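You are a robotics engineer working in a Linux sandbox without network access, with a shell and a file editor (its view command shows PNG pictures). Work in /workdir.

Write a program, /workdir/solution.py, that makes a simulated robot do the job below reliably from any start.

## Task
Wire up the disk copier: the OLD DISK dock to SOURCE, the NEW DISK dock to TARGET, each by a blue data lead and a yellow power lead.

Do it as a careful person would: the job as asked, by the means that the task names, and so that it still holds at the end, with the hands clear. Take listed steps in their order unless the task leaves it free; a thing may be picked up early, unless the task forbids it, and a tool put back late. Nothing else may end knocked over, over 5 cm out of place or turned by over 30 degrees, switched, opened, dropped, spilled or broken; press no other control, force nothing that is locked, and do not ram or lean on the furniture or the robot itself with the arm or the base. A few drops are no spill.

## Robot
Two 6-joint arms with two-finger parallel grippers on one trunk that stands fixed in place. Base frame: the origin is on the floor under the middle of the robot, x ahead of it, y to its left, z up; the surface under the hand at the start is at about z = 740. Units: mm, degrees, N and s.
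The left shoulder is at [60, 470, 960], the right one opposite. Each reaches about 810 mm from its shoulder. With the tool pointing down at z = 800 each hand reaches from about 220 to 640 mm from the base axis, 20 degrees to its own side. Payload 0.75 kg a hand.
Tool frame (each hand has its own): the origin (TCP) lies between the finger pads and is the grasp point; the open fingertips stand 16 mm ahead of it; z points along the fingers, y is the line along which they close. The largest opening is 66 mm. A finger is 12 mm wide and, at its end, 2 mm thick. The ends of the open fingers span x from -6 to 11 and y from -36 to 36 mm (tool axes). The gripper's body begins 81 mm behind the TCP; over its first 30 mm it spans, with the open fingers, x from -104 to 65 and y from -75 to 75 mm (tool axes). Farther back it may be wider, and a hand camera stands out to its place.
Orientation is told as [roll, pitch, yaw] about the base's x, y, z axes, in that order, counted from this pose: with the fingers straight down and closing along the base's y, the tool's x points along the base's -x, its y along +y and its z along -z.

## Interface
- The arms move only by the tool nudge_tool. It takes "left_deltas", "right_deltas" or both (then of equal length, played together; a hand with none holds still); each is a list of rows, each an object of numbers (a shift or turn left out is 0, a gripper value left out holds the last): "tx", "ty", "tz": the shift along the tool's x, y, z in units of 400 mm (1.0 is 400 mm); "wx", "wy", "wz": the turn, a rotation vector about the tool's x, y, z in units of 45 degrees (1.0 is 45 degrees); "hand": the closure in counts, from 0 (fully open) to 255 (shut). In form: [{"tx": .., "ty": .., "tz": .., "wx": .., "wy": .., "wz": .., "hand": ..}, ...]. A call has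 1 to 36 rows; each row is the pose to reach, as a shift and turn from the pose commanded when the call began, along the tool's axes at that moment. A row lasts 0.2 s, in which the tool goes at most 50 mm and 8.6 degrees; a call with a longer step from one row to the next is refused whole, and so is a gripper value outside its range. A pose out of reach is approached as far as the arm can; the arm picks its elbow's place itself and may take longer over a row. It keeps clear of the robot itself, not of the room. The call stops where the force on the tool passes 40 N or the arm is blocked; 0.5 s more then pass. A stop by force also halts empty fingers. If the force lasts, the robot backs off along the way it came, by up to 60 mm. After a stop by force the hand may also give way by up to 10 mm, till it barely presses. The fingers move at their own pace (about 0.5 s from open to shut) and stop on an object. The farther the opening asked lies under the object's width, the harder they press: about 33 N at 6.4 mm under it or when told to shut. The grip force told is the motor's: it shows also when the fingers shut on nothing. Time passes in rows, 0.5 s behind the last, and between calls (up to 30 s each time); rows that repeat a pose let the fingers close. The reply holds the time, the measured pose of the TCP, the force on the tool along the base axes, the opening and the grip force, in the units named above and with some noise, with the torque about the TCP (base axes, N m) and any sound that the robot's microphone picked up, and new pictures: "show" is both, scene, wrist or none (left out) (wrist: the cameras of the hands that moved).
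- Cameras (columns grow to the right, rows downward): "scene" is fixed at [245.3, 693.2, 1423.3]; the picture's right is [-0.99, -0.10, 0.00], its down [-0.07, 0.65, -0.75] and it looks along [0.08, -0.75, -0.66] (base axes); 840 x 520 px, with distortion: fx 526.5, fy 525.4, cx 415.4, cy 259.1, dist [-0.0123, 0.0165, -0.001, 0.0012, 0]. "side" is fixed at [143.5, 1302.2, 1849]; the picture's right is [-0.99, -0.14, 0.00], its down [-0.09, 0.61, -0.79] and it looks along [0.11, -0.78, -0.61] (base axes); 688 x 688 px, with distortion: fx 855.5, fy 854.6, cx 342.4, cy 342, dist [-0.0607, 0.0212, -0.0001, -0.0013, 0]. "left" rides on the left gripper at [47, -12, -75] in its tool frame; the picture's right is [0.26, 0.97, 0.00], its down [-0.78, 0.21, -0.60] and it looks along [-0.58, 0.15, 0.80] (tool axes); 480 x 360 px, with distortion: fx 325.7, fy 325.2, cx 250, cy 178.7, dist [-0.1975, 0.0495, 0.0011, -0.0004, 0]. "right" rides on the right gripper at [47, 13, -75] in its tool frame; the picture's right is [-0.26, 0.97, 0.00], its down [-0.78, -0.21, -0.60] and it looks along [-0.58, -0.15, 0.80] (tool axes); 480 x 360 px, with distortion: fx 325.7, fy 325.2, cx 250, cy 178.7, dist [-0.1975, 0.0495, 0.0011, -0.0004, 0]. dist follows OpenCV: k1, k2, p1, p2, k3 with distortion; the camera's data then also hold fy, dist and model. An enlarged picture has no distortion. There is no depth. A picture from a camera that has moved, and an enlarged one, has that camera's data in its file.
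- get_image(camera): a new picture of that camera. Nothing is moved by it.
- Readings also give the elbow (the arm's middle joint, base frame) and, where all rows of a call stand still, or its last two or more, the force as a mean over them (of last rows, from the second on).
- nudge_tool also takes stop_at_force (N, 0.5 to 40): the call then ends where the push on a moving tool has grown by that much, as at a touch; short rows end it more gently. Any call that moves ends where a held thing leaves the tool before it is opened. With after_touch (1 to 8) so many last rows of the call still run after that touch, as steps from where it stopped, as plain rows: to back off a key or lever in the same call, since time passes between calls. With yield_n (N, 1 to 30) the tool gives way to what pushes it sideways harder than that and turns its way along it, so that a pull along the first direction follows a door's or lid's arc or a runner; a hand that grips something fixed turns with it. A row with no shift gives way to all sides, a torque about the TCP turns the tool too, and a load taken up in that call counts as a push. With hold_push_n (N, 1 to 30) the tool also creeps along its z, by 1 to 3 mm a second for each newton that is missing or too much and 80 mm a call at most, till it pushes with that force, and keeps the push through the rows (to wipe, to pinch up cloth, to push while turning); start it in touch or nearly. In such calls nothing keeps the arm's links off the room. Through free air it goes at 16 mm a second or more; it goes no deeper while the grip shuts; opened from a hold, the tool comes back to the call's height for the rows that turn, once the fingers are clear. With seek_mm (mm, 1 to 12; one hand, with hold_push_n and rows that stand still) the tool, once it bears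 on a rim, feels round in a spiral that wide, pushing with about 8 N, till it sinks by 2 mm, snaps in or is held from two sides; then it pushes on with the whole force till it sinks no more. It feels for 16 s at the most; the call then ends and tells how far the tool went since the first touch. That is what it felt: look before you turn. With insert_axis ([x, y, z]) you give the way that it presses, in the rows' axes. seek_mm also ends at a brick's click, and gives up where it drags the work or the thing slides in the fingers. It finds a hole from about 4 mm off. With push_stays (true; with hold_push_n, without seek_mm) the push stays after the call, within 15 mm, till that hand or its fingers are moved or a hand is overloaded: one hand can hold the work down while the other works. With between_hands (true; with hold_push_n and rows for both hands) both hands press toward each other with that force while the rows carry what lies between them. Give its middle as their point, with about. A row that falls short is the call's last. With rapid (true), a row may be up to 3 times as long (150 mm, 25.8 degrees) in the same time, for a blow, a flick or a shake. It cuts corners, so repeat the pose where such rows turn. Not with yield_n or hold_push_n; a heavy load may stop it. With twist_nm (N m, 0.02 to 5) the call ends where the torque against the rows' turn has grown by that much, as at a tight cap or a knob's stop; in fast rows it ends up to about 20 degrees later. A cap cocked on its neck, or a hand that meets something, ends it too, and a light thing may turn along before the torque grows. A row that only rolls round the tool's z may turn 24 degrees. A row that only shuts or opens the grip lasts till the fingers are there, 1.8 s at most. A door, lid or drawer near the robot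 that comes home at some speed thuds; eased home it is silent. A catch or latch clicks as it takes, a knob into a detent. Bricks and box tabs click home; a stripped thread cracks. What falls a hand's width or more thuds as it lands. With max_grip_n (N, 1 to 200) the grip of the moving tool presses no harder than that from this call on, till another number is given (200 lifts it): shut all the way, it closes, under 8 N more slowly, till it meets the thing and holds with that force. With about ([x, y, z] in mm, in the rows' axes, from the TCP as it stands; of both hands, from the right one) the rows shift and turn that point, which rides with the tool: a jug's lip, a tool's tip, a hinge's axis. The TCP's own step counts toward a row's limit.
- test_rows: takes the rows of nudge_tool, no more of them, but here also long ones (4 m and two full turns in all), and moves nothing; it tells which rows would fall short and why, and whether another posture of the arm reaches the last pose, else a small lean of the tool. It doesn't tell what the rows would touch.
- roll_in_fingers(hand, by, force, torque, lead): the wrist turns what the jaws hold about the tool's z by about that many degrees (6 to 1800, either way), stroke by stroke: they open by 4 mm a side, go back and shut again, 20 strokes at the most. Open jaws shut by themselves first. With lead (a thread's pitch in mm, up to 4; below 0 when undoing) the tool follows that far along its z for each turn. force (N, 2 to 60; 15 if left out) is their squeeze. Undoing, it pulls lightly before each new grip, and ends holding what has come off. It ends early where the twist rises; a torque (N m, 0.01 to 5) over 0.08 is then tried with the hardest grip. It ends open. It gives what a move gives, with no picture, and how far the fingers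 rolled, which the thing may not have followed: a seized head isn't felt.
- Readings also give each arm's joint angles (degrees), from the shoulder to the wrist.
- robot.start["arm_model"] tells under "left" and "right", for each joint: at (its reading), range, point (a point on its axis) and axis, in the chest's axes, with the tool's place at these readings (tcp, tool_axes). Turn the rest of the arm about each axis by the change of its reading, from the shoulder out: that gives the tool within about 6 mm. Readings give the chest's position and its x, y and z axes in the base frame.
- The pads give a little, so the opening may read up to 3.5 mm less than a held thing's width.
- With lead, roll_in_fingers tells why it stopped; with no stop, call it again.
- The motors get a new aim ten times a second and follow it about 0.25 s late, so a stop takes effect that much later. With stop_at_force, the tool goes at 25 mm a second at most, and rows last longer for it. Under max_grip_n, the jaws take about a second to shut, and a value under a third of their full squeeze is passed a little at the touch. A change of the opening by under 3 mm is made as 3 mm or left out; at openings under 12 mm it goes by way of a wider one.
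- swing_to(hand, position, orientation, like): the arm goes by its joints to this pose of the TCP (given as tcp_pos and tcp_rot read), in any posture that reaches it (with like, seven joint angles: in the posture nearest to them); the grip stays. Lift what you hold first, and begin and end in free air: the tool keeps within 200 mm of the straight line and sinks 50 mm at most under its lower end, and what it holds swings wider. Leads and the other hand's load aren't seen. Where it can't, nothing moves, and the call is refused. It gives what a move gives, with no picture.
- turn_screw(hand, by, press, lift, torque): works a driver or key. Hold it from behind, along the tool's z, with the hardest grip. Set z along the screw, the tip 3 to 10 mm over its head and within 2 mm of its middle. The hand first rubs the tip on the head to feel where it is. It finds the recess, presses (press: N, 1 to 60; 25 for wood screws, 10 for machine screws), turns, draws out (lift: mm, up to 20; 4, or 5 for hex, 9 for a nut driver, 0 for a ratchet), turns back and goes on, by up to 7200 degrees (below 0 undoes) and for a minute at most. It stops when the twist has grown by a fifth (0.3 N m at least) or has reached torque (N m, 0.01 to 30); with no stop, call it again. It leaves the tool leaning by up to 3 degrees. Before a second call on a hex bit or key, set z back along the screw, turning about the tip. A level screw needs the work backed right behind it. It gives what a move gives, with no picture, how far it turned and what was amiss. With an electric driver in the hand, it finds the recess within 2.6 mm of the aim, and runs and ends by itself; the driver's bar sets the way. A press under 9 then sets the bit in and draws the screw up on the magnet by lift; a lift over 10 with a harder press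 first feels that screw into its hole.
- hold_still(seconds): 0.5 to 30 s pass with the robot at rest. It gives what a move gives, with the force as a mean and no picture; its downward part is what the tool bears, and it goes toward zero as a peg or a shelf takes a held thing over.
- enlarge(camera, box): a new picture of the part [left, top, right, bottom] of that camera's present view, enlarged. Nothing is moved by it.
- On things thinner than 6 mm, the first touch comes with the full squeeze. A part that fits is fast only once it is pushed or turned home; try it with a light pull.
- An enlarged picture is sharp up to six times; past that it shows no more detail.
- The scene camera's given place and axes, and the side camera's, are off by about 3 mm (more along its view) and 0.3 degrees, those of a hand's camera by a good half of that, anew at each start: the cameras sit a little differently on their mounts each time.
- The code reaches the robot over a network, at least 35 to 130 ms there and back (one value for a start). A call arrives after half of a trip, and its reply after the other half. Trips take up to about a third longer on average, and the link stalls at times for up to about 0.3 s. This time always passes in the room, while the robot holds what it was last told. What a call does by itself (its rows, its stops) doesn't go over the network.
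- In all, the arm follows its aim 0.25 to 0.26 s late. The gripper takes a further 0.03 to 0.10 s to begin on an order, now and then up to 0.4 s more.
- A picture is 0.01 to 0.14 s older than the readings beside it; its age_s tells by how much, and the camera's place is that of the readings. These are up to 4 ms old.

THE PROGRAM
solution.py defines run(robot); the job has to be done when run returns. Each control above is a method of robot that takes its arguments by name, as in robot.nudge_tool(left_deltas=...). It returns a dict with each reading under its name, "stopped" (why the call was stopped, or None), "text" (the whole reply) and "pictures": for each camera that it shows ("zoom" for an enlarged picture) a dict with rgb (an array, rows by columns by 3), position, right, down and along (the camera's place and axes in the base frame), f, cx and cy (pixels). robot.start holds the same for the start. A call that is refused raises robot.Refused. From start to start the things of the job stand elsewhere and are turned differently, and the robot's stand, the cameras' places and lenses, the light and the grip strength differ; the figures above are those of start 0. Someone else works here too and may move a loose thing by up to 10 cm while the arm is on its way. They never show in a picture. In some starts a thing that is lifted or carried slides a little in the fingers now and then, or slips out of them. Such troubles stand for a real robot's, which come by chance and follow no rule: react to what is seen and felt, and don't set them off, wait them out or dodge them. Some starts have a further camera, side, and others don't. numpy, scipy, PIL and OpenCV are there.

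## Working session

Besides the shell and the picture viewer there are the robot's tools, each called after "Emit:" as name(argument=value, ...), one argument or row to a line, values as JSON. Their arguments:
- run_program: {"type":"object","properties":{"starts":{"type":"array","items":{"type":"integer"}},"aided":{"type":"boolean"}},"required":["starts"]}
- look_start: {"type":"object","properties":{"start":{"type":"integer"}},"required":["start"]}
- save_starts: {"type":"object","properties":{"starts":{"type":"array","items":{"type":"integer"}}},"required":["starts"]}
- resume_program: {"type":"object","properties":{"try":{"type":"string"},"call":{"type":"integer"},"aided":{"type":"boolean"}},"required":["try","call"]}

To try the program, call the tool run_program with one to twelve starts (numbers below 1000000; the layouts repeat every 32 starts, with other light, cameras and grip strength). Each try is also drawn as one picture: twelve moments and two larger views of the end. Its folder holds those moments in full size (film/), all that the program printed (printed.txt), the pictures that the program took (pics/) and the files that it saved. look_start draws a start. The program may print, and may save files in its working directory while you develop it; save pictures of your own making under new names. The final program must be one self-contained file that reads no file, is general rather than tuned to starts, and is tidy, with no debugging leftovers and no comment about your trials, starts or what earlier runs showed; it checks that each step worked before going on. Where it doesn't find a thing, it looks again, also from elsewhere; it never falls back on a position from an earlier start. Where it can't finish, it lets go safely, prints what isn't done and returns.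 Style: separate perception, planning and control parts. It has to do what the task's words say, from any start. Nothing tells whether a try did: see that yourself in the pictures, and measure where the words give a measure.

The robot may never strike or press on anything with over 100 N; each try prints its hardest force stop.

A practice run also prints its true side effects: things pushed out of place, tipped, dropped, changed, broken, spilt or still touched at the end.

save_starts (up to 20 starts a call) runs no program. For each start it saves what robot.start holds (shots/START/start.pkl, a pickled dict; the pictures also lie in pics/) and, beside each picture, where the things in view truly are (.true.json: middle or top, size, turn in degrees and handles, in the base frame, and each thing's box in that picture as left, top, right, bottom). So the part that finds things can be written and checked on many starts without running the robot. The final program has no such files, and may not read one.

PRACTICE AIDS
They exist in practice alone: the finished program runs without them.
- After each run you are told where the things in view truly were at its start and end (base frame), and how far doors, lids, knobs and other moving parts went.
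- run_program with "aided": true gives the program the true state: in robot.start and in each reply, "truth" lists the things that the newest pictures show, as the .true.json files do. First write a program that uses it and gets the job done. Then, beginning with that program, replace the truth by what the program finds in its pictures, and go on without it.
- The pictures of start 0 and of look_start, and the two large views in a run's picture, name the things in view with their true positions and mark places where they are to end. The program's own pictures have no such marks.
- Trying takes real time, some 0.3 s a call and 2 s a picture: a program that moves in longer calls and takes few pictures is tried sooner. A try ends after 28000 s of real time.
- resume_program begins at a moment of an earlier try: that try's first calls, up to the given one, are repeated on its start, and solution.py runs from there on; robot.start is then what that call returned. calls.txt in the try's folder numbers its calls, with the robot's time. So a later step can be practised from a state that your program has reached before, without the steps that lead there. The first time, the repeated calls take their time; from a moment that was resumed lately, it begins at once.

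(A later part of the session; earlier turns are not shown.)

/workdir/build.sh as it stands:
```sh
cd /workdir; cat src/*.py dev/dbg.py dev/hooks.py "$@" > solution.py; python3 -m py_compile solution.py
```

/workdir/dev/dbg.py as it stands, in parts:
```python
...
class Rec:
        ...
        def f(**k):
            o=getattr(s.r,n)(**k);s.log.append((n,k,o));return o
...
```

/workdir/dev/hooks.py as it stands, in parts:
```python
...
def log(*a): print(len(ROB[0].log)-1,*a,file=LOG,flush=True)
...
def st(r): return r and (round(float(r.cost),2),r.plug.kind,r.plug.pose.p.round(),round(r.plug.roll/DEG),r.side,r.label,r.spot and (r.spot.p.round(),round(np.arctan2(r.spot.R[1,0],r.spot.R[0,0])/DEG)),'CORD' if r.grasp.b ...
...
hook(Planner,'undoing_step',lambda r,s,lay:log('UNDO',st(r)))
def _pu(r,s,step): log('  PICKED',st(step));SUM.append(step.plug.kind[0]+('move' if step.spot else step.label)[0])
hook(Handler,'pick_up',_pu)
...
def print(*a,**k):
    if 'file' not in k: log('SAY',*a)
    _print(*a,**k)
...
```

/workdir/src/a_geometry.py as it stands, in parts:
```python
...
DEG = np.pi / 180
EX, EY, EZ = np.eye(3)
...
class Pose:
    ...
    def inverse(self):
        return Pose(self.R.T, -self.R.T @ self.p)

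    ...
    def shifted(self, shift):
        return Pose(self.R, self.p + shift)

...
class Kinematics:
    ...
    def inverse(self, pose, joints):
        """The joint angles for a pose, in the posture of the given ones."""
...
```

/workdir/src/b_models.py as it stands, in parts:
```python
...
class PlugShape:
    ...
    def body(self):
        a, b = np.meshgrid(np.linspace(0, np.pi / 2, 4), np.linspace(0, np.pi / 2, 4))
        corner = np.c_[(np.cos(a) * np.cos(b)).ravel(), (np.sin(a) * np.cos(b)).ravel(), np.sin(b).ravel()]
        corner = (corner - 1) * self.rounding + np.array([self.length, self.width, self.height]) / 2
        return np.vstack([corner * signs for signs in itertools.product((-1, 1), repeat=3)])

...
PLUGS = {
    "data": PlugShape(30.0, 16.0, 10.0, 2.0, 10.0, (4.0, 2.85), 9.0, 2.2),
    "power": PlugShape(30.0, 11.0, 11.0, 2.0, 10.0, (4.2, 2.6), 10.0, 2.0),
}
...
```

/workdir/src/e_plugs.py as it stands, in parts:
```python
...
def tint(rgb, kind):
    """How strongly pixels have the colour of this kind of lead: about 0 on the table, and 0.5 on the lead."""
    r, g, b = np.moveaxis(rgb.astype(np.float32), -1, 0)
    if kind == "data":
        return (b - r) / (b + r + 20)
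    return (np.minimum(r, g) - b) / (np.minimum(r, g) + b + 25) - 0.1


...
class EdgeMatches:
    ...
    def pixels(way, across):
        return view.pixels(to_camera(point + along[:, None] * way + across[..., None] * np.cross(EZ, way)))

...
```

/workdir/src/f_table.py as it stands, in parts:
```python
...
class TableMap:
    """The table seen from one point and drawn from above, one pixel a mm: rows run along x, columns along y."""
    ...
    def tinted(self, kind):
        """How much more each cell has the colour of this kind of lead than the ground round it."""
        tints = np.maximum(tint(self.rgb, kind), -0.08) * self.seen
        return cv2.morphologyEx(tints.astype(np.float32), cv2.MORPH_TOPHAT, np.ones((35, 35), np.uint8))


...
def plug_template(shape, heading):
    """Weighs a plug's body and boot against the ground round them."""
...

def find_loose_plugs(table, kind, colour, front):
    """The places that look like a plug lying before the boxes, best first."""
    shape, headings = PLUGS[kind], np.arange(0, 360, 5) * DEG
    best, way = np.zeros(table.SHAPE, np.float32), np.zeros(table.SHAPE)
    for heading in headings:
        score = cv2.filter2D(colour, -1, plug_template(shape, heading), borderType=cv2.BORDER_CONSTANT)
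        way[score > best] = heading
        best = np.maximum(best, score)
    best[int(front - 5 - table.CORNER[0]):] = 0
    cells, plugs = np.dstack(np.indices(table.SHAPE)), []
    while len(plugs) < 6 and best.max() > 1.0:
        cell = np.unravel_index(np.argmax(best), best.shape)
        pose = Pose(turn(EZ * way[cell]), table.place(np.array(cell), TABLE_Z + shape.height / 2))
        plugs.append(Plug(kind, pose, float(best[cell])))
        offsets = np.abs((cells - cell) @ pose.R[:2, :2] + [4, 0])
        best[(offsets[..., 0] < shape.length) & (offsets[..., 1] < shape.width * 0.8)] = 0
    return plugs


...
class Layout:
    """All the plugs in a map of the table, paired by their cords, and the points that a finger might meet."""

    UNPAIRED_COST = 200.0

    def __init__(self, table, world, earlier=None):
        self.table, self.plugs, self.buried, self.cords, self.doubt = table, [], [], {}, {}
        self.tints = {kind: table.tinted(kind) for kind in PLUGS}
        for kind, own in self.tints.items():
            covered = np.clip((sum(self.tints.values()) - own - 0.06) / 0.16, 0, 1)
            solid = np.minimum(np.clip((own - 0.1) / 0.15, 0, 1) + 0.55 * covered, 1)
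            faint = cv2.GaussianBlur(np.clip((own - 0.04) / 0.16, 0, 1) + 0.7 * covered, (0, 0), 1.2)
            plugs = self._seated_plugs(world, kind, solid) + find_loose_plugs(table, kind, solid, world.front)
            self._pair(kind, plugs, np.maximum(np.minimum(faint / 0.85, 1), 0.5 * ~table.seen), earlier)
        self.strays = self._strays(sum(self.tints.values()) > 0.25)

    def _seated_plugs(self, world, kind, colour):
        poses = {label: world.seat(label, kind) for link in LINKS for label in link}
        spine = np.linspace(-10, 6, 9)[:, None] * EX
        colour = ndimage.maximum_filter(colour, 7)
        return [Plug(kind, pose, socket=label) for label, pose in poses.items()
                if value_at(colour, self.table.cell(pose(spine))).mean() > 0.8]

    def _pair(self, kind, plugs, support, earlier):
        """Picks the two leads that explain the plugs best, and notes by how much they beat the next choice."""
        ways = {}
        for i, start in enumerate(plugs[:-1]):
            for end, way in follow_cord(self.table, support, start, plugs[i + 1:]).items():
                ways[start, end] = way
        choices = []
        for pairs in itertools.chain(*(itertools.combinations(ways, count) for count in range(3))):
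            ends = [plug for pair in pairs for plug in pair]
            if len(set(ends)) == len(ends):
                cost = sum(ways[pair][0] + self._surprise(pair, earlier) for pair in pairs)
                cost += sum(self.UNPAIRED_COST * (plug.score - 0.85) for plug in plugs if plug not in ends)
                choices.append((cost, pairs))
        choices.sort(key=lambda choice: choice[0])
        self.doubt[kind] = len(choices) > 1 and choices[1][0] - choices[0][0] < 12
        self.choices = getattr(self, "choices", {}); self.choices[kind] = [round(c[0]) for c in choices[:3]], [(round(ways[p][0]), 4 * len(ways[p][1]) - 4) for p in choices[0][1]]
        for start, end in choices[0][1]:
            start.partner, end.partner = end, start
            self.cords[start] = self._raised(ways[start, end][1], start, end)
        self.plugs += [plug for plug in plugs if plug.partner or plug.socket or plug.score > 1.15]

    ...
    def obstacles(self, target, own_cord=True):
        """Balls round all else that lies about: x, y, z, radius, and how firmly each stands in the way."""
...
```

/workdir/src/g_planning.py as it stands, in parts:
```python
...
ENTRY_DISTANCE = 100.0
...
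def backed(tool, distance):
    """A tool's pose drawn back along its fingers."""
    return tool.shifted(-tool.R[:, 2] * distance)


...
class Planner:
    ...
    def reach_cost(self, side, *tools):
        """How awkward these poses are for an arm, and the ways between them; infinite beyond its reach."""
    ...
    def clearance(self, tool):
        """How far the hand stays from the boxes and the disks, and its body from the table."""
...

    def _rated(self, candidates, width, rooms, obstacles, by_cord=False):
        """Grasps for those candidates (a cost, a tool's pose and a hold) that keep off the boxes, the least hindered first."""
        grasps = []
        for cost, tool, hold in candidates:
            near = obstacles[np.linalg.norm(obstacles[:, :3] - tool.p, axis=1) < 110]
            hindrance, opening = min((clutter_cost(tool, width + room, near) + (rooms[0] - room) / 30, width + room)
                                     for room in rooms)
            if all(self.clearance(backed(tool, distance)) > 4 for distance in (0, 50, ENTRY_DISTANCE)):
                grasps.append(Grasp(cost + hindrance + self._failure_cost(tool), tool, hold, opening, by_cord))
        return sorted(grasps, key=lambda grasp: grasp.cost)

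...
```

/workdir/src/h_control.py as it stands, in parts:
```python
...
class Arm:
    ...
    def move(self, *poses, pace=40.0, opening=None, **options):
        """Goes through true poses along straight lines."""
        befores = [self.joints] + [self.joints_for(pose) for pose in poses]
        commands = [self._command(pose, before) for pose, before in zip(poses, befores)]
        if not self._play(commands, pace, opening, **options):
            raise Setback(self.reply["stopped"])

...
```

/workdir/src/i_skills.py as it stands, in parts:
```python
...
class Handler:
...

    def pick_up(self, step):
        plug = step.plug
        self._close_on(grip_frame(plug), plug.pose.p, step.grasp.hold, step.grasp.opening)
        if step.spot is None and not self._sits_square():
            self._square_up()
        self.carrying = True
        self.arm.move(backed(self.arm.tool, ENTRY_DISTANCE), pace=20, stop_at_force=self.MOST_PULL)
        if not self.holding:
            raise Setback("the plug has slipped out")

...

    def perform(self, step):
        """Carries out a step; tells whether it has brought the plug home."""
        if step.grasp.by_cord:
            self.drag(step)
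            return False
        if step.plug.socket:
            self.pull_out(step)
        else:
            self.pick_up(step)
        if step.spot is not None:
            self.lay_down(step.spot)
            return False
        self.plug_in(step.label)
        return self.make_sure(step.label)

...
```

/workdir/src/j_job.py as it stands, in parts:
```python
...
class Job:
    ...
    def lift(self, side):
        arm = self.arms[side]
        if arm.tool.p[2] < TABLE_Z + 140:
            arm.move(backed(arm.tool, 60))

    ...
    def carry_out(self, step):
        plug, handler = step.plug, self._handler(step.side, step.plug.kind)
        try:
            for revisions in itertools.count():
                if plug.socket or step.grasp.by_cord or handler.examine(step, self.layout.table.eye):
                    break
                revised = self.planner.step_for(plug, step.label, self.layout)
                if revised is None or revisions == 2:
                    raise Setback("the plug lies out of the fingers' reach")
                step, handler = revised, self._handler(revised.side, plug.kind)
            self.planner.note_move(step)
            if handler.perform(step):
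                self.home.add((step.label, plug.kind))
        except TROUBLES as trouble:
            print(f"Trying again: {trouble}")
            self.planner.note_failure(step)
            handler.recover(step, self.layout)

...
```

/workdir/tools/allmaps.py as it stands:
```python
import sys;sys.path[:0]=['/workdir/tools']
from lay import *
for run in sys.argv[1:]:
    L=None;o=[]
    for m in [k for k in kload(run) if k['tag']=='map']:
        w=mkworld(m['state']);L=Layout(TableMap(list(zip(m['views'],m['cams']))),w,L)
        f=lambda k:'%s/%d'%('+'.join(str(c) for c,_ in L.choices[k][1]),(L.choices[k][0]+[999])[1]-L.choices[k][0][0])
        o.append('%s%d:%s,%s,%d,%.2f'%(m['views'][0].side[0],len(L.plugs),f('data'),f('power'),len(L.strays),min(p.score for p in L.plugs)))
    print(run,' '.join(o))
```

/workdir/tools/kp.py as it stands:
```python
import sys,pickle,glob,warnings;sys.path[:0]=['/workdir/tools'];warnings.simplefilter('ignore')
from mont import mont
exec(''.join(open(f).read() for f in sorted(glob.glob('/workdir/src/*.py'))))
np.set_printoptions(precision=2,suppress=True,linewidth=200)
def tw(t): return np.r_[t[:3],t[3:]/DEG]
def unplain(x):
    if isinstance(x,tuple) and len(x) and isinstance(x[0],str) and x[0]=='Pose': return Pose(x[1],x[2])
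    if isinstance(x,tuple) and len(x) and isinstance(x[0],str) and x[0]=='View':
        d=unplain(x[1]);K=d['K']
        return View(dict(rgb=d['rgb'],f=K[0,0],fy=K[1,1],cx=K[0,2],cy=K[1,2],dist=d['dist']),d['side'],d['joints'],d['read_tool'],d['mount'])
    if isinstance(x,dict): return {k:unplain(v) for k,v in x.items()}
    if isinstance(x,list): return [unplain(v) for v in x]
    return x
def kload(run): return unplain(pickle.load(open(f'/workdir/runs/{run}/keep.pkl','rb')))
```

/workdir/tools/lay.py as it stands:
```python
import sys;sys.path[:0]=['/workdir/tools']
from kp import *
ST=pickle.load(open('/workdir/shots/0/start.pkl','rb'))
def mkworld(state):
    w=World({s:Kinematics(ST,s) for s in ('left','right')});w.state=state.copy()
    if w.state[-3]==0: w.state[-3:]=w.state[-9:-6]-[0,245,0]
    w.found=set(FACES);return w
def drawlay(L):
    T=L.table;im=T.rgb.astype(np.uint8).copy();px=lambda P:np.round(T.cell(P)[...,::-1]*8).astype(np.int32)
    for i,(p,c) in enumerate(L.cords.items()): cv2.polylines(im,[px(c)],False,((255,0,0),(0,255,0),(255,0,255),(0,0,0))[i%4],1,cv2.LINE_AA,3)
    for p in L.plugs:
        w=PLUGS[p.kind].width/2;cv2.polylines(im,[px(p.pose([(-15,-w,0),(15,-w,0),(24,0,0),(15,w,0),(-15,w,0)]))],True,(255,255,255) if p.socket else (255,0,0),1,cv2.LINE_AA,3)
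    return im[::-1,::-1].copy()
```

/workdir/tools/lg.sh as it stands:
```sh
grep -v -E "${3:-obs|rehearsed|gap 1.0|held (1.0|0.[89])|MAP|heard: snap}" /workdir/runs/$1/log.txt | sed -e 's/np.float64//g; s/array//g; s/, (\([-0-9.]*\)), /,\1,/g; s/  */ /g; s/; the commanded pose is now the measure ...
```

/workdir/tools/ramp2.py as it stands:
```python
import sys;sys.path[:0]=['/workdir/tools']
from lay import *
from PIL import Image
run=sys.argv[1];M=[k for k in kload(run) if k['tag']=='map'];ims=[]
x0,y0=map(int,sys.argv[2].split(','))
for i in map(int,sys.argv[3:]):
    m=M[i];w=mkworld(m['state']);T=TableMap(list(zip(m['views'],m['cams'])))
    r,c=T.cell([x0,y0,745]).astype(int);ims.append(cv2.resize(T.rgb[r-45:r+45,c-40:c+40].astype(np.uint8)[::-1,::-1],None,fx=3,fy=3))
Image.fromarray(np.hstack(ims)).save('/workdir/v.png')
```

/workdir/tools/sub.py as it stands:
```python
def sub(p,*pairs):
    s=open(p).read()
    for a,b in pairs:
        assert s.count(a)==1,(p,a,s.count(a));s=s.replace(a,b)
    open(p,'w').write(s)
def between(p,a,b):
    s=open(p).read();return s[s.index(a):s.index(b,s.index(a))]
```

View /workdir/v.png

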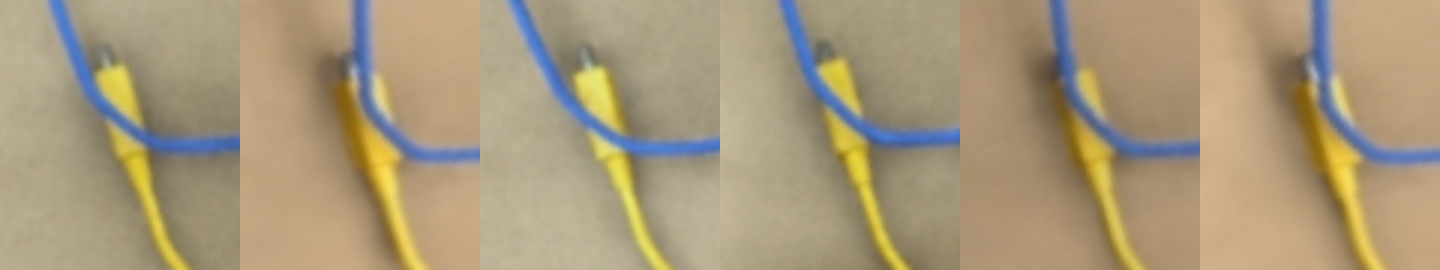

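```bash
cd /workdir && python3 - <<'E'
import sys;sys.path[:0]=['tools']
from sub import *
sub('src/f_table.py',
 (between('src/f_table.py',"def find_loose_plugs","    best[int(front"),
'''def find_loose_plugs(table, kind, colour, covered, front):
    """The places that look like a plug lying before the boxes, best first; other leads may cover a part of it."""
    shape, headings = PLUGS[kind], np.arange(0, 360, 5) * DEG
    best, way = np.zeros(table.SHAPE, np.float32), np.zeros(table.SHAPE)
    for heading in headings:
        template = plug_template(shape, heading)
        score = sum(cv2.filter2D(image, -1, weights, borderType=cv2.BORDER_CONSTANT) for image, weights in
                    ((colour, template), (0.6 * covered * (1 - colour), np.maximum(template, 0))))
        way[score > best] = heading
        best = np.maximum(best, score)
'''),
 ("best.max() > 1.0","best.max() > 0.97"),
 ("""            solid = np.minimum(np.clip((own - 0.1) / 0.15, 0, 1) + 0.55 * covered, 1)
""","""            solid = np.clip((own - 0.1) / 0.15, 0, 1)
"""),
 ("""            plugs = self._seated_plugs(world, kind, solid) + find_loose_plugs(table, kind, solid, world.front)
""","""            plugs = self._seated_plugs(world, kind, np.minimum(solid + 0.55 * covered, 1))
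            plugs += find_loose_plugs(table, kind, solid, covered, world.front)
"""))
E
cat > tools/ramp3.py <<'E'
import sys;sys.path[:0]=['/workdir/tools']
from lay import *
for a in sys.argv[1:]:
    run,_,sel=a.partition(':');M=[k for k in kload(run) if k['tag']=='map'];o=[]
    for i in ([int(x) for x in sel.split(',')] if sel else range(len(M))):
        m=M[i];w=mkworld(m['state']);T=TableMap(list(zip(m['views'],m['cams'])));t={k:T.tinted(k) for k in PLUGS};s='%d:'%i
        for kind,own in t.items():
            cov=np.clip((sum(t.values())-own-0.06)/0.16,0,1)
            s+=kind[0]+'['+' '.join('%d'%(p.score*100) for p in find_loose_plugs(T,kind,np.clip((own-.1)/.15,0,1),cov,w.front))+']'
        o.append(s)
    print(run,' '.join(o))
E
python3 tools/ramp3.py 025_start26:7,8,9,10,11,12,13,14,15,16,17 025_start28:0,5,6,7,8,9,11,12,13 025_start30 025_start22:2,3,4,5 022_start43:0,2,3,6,8,10; python3 tools/ramp2.py 025_start26 313,-98 17
```

```text
025_start26 7:d[98]p[129 129] 8:d[]p[129 129] 9:d[]p[113] 10:d[97]p[116] 11:d[97]p[100] 12:d[]p[111 99] 13:d[]p[105] 14:d[]p[102] 15:d[]p[104] 16:d[]p[110 98 97] 17:d[]p[102]
025_start28 0:d[129 129 128 111]p[129 129 129 128] 5:d[129 129 129 129 97]p[98] 6:d[129 129 127 120]p[] 7:d[129 127 117]p[] 8:d[129 129 127]p[] 9:d[129 128]p[] 11:d[129 128 98]p[] 12:d[129 97]p[97] 13:d[129 97]p[]
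025_start30 0:d[129 129 129 127 99]p[129 129 129 126] 1:d[129 129 129 128 98]p[129 129 126] 2:d[129 129 129 128 98]p[129 126] 3:d[129 129 129 129]p[129 129] 4:d[129 129 129 107]p[129 97] 5:d[129 129 129 105 97]p[97] 6:d[129 129 105]p[] 7:d[129 129 118]p[99 98] 8:d[129 105 97]p[] 9:d[129 110 100]p[99 98] 10:d[129 116]p[] 11:d[129]p[] 12:d[]p[]
025_start22 2:d[129 129 129 129]p[125 109] 3:d[129 129 129 128]p[125 108 101 98] 4:d[129 129 129]p[125 110 100] 5:d[129 129 129]p[124 111 100]
022_start43 0:d[129 129 129 129]p[129 129 127 113] 2:d[129 129 129 97]p[127 112 99] 3:d[129 129 129 129 97]p[129 129 97] 6:d[129 129 129]p[] 8:d[129 97]p[98] 10:d[105]p[98]
```

```bash
cd /workdir && cp v.png /tmp/a.png && python3 tools/ramp2.py 025_start22 390,-200 2 3 && cp v.png /tmp/b.png && python3 tools/ramp2.py 025_start22 425,-315 2 3 && python3 -c "
from PIL import Image;import numpy as np
Image.fromarray(np.hstack([np.array(Image.open(f)) for f in ('/tmp/a.png','/tmp/b.png','v.png')])).save('v.png')"; grep -a MAP runs/025_start22/log.txt | sed -n 3,4p | cut -c1-330
```

```text
136 MAP left {'data': ([22, 189, 190], [(12, 356), (10, 356)]), 'power': ([26, 147, 190], [(10, 400), (10, 348)])} 0 [('d', 396, 150, 0, 1.3), ('d', 398, 30, 0, 1.3), ('d', 422, -34, 5, 1.3), ('d', 439, -155, 5, 1.29), ('p', 385, -206, 15, 1.26), ('p', 419, -323, 15, 1.1)]
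164 MAP left {'data': ([29, 168, 196], [(10, 360), (13, 356)]), 'power': ([67, 185, 211], [(25, 376), (10, 352)])} 0 [('d', 422, -34, 5, 1.3), ('d', 402, 35, -30, 1.3), ('d', 440, -155, 5, 1.29), ('d', 416, 247, 20, 1.19), ('p', 385, -206, 15, 1.26), ('p', 419, -323, 15, 1.08)]
```

View /workdir/v.png

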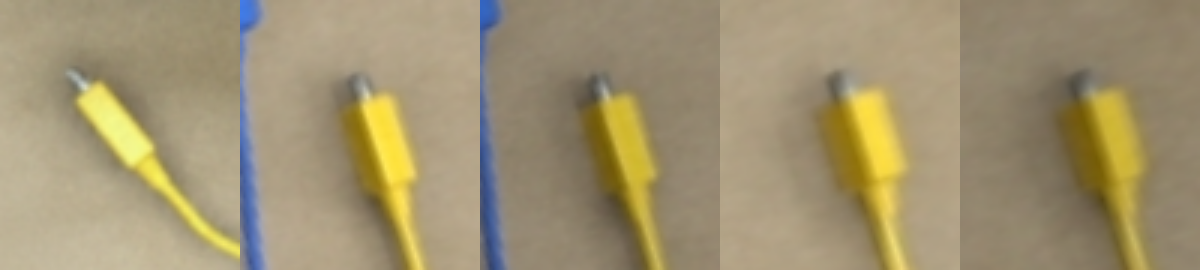

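```bash
cd /workdir && cat > tools/tintstat.py <<'E'
import sys;sys.path[:0]=['/workdir/tools']
from lay import *
import os
def t0(c): m=np.minimum(c[...,0],c[...,1]);return (m-c[...,2])/(m+c[...,2]+25)-0.1
def t1(c): m=np.minimum(c[...,0],c[...,1]);return (m-c[...,2])/(0.5*(m+c[...,2])+110)-0.1
def t2(c): m=np.minimum(c[...,0],c[...,1]);return (m-c[...,2])/(np.minimum(m+c[...,2],260)+25)-0.1
R=[];B=[]
for run in sorted(os.listdir('runs')):
    if run[:3] not in ('019','020','021','022','025'): continue
    for k in kload(run):
        if k['tag']=='loose' and k['pose'] is not None: P=k['cam'].inverse()@k['pose']
        elif k['tag']=='held' and k['pose'] is not None: P=k['view'].mount.inverse()@k['pose']
        else: continue
        v=k['view'];c=cv2.blur(v.rgb.astype(np.float32),(3,3))
        m=cv2.fillConvexPoly(np.zeros(v.grey.shape,np.uint8),cv2.convexHull(np.int32(v.pixels(P(PLUGS[k['kind']].body())))),1)
        ins=cv2.erode(m,np.ones((15,15)))>0
        if k['kind']=='power': R.append([k['tag']=='held']+[np.percentile(f(c[ins]),15 if k['tag']=='loose' else 35) for f in (t0,t1,t2)])
        elif k['tag']=='loose': B.append([np.percentile(f(c[~ins]),80) for f in (t0,t1,t2)]+[np.percentile(tint(c[ins],'data'),15)])
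R=np.array(R);B=np.array(B)
for h in (0,1): print('plug',h,(R[:,0]==h).sum());print(np.percentile(R[R[:,0]==h,1:],[0,2,10,50],axis=0).T)
print('ground');print(np.percentile(B[:,:3],[50,90,98,100],axis=0).T);print('blue',np.percentile(B[:,3],[0,2,10,50]))
E
python3 tools/tintstat.py;  sh tools/lg.sh 025_start26 492-500 "obs|MAP" | cut -c1-200
```

```text
plug 0 149
[[-0.66  0.21  0.29  0.45]
 [-0.65  0.32  0.4   0.48]
 [-0.66  0.33  0.38  0.45]]
plug 1 554
[[-0.61  0.32  0.36  0.41]
 [-0.6   0.28  0.31  0.37]
 [-0.61  0.33  0.37  0.41]]
ground
[[0.   0.03 0.03 0.04]
 [0.01 0.04 0.05 0.06]
 [0.   0.03 0.03 0.04]]
blue [0.4  0.42 0.45 0.49]
492 STEP (0.19, 'power', ([314., -99., 746.]), 0, 'right', 'TARGET', None, '', ([ 2.7, 0. , 13.4]),21.0,29.0, 0.12)
496 loose 1.0 [ 1.82 1.35 -0.48] [-3.5 -1.26 -1.04]
499 rehearsed [-0.14 1.59 0.78] trim [-1.67 -0.96 -1.29 -0.18 0.25 -0.35] q [ 59. 28. 115. -25. 18. 41.]
500 short [-0.06 -1.24 0.37]
```

```bash
cd /workdir && python3 - <<'E'
import sys;sys.path[:0]=['tools']
from sub import *
sub('src/e_plugs.py',
 ("    return (np.minimum(r, g) - b) / (np.minimum(r, g) + b + 25) - 0.1\n",
  "    return (np.minimum(r, g) - b) / np.minimum(np.minimum(r, g) + b + 25, 285) - 0.1\n"))
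sub('src/g_planning.py',
 ("    def _rated(self",'''    def lift_for(self, step, layout):
        """The shift that lifts a plug: along the fingers, or straight up if that would scoop up a cord behind it."""
        tool = step.grasp.tool
        x, y, _ = step.plug.pose.inverse()(layout.obstacles(step.plug, own_cord=False)[:, :3]).T
        on_its_way = np.abs(y) < 15
        raised = tool.shifted(0.85 * ENTRY_DISTANCE * EZ)
        if ((on_its_way & (x > -90) & (x < -15)).any() and not (on_its_way & (x > 0) & (x < 30)).any()
                and self.clearance(raised) > 8 and self.reach_cost(step.side, tool, raised) < 0.45):
            return raised.p - tool.p
        return backed(tool, ENTRY_DISTANCE).p - tool.p

    def _rated(self'''))
sub('src/i_skills.py',
 ("    def pick_up(self, step):","    def pick_up(self, step, lift):"),
 ("self.arm.move(backed(self.arm.tool, ENTRY_DISTANCE), pace=20, stop_at_force=self.MOST_PULL)","self.arm.move(self.arm.tool.shifted(lift), pace=20, stop_at_force=self.MOST_PULL)"),
 ("    def perform(self, step):","    def perform(self, step, layout):"),
 ("            self.pick_up(step)","            self.pick_up(step, self.planner.lift_for(step, layout))"))
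sub('src/j_job.py',("handler.perform(step)","handler.perform(step, self.layout)"))
sub('dev/hooks.py',("def _pu(r,s,step): log('  PICKED',st(step));","def _pu(r,s,step,lift): log('  PICKED',st(step));abs(lift[0])<1e-6 and log('  UP');"))
E
sh build.sh; python3 tools/ramp3.py 025_start26:9,10,11,12,13,14,15,16,17 025_start30:4,5,7,9 025_start22:2,3,4,5 023_start36:0,2,3;  python3 tools/allmaps.py 025_start26 025_start28 025_start30 025_start22
```

```text
025_start26 9:d[]p[113 98] 10:d[97]p[116] 11:d[97]p[102] 12:d[]p[110 98] 13:d[]p[108 98] 14:d[]p[101] 15:d[]p[106] 16:d[]p[109 98 97] 17:d[]p[129]
025_start30 4:d[129 129 129 107]p[129 97] 5:d[129 129 129 105 97]p[97] 7:d[129 129 118]p[99 98] 9:d[129 110 100]p[99 98]
025_start22 2:d[129 129 129 129]p[125 109] 3:d[129 129 129 128]p[125 108 101 98] 4:d[129 129 129]p[125 109 100] 5:d[129 129 129]p[125 110 100]
023_start36 0:d[129 122]p[129] 2:d[129 126]p[129] 3:d[129 125]p[129]
025_start26 l8:11+11/168,11+10/129,12,1.15 l8:11+15/165,7+12/125,15,1.14 l8:11+14/164,10+12/123,15,1.13 l8:14+11/160,10+12/130,24,1.16 l8:16+11/158,17+11/123,36,1.13 r8:13+11/167,19+10/161,168,1.29 r8:13+11/163,19+10/161,135,1.28 r8:16+9/164,19+16/159,213,1.28 r8:16+9/163,19+18/155,203,1.30 r8:13+16/164,20+86/4,218,0.98 r8:13+15/165,19+15/132,195,1.16 r8:12+20/160,19+12/106,167,1.02 l8:15+41/139,17+11/130,29,1.11 r8:13+23/157,21+13/125,116,1.09 r8:16+25/155,19+12/112,53,1.02 l8:15+33/147,17+12/122,32,1.07 l8:15+42/137,17+11/130,29,1.10 r8:12+18/162,19+12/161,142,1.29 r8:12+26/154,19+12/161,137,1.30
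025_start28 l8:93+11/24,10+15/161,0,1.12 l8:12+87/36,8+16/161,0,1.12 l8:12+89/37,10+16/160,0,1.12 r8:10+11/117,17+14/164,125,1.16 r8:11+13/77,15+14/159,118,1.23 r8:10+27/151,10+18/157,120,1.29 l8:11+33/141,10+20/160,8,1.21 l8:12+33/140,9+21/159,11,1.19 l8:11+33/143,9+21/159,9,1.28 l8:9+32/144,22+19/158,1,1.28 r8:10+27/152,25+18/155,158,1.29 r8:10+44/126,26+25/154,165,1.28 r8:9+33/141,25+30/150,161,1.30 r8:9+43/129,24+28/152,166,1.29 r8:10+16/157,25+47/133,167,1.29 r8:10+13/161,25+22/141,170,1.30
025_start30 l8:14+14/1,11+11/162,0,1.26 l8:13+14/24,12+11/162,0,1.26 l8:14+13/25,9+10/162,0,1.26 r8:13+13/26,10+11/168,150,1.29 r8:14+13/26,10+10/152,127,1.08 r8:12+13/26,10+10/151,133,1.05 r8:13+13/15,10+9/171,126,1.05 r8:11+13/27,13+10/151,64,1.18 r8:13+13/102,10+15/165,131,1.05 l8:15+23/39,9+25/145,45,1.01 l8:14+10/32,14+21/159,25,1.16 l8:6+13/167,9+21/159,26,1.29 l8:9+13/165,23+23/157,8,1.30
025_start22 l8:11+11/167,11+9/124,0,1.11 l8:13+11/166,8+10/120,0,1.09 l8:12+10/167,10+10/121,0,1.10 l8:13+11/160,26+10/118,0,1.08 l8:12+9/161,17+10/122,0,1.10 l8:12+11/167,16+10/121,0,1.10 l8:13+11/161,15+10/120,11,1.09 r8:21+10/159,22+10/149,167,1.29 r8:42+16/139,30+8/149,244,1.30 r8:25+15/155,23+10/147,186,1.30 r8:22+15/159,22+10/150,190,1.30 r8:25+14/155,22+18/148,177,1.30
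```

```bash
cd /workdir && python3 - <<'E'
import sys;sys.path[:0]=['tools']
from sub import *
sub('src/f_table.py',
 ("""    UNPAIRED_COST = 200.0
""","""    # The scores of what looks like a plug, and what it costs to leave it unexplained.
    UNPAIRED_COSTS = (0.97, 1.1, 1.3), (0, 50, 90)
"""),
 ("self.UNPAIRED_COST * (plug.score - 0.85)","np.interp(plug.score, *self.UNPAIRED_COSTS)"))
E
sh build.sh; python3 tools/allmaps.py 025_start26 025_start30 | cut -c1-700; mkdir -p bak/src026 && cp src/*.py bak/src026/
```

```text
025_start26 l8:11+11/168,11+10/129,12,1.15 l8:11+15/165,7+12/125,15,1.14 l8:11+14/164,10+12/123,15,1.13 l8:14+11/160,10+12/130,24,1.16 l8:16+11/158,17+11/123,36,1.13 r8:13+11/167,19+10/161,168,1.29 r8:13+11/163,19+10/161,135,1.28 r8:16+9/164,19+16/159,213,1.28 r8:16+9/163,19+18/155,203,1.30 r8:13+16/164,20+115/18,218,1.14 r8:13+15/164,19+15/132,195,1.16 r8:12+20/161,19+12/92,167,1.02 l8:15+41/139,17+11/130,29,1.11 r8:13+23/157,21+13/122,116,1.09 r8:16+25/155,19+12/97,53,1.02 l8:15+33/147,17+12/116,32,1.07 l8:15+42/137,17+11/129,29,1.10 r8:12+18/162,19+12/161,142,1.29 r8:12+26/154,19+12/161,137,1.30
025_start30 l8:14+14/1,11+11/162,0,1.26 l8:13+14/25,12+11/162,0,1.26 l8:14+13/25,9+10/162,0,1.26 r8:13+13/26,10+11/168,150,1.29 r8:14+13/26,10+10/164,127,1.08 r8:12+13/25,10+10/164,133,1.05 r8:13+13/15,10+9/171,126,1.05 r8:11+13/27,13+10/167,64,1.18 r8:13+13/102,10+15/165,131,1.05 l8:15+23/39,9+25/156,45,1.01 l8:14+10/32,14+21/159,25,1.16 l8:6+13/167,9+21/159,26,1.29 l8:9+13/165,23+23/157,8,1.30
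```

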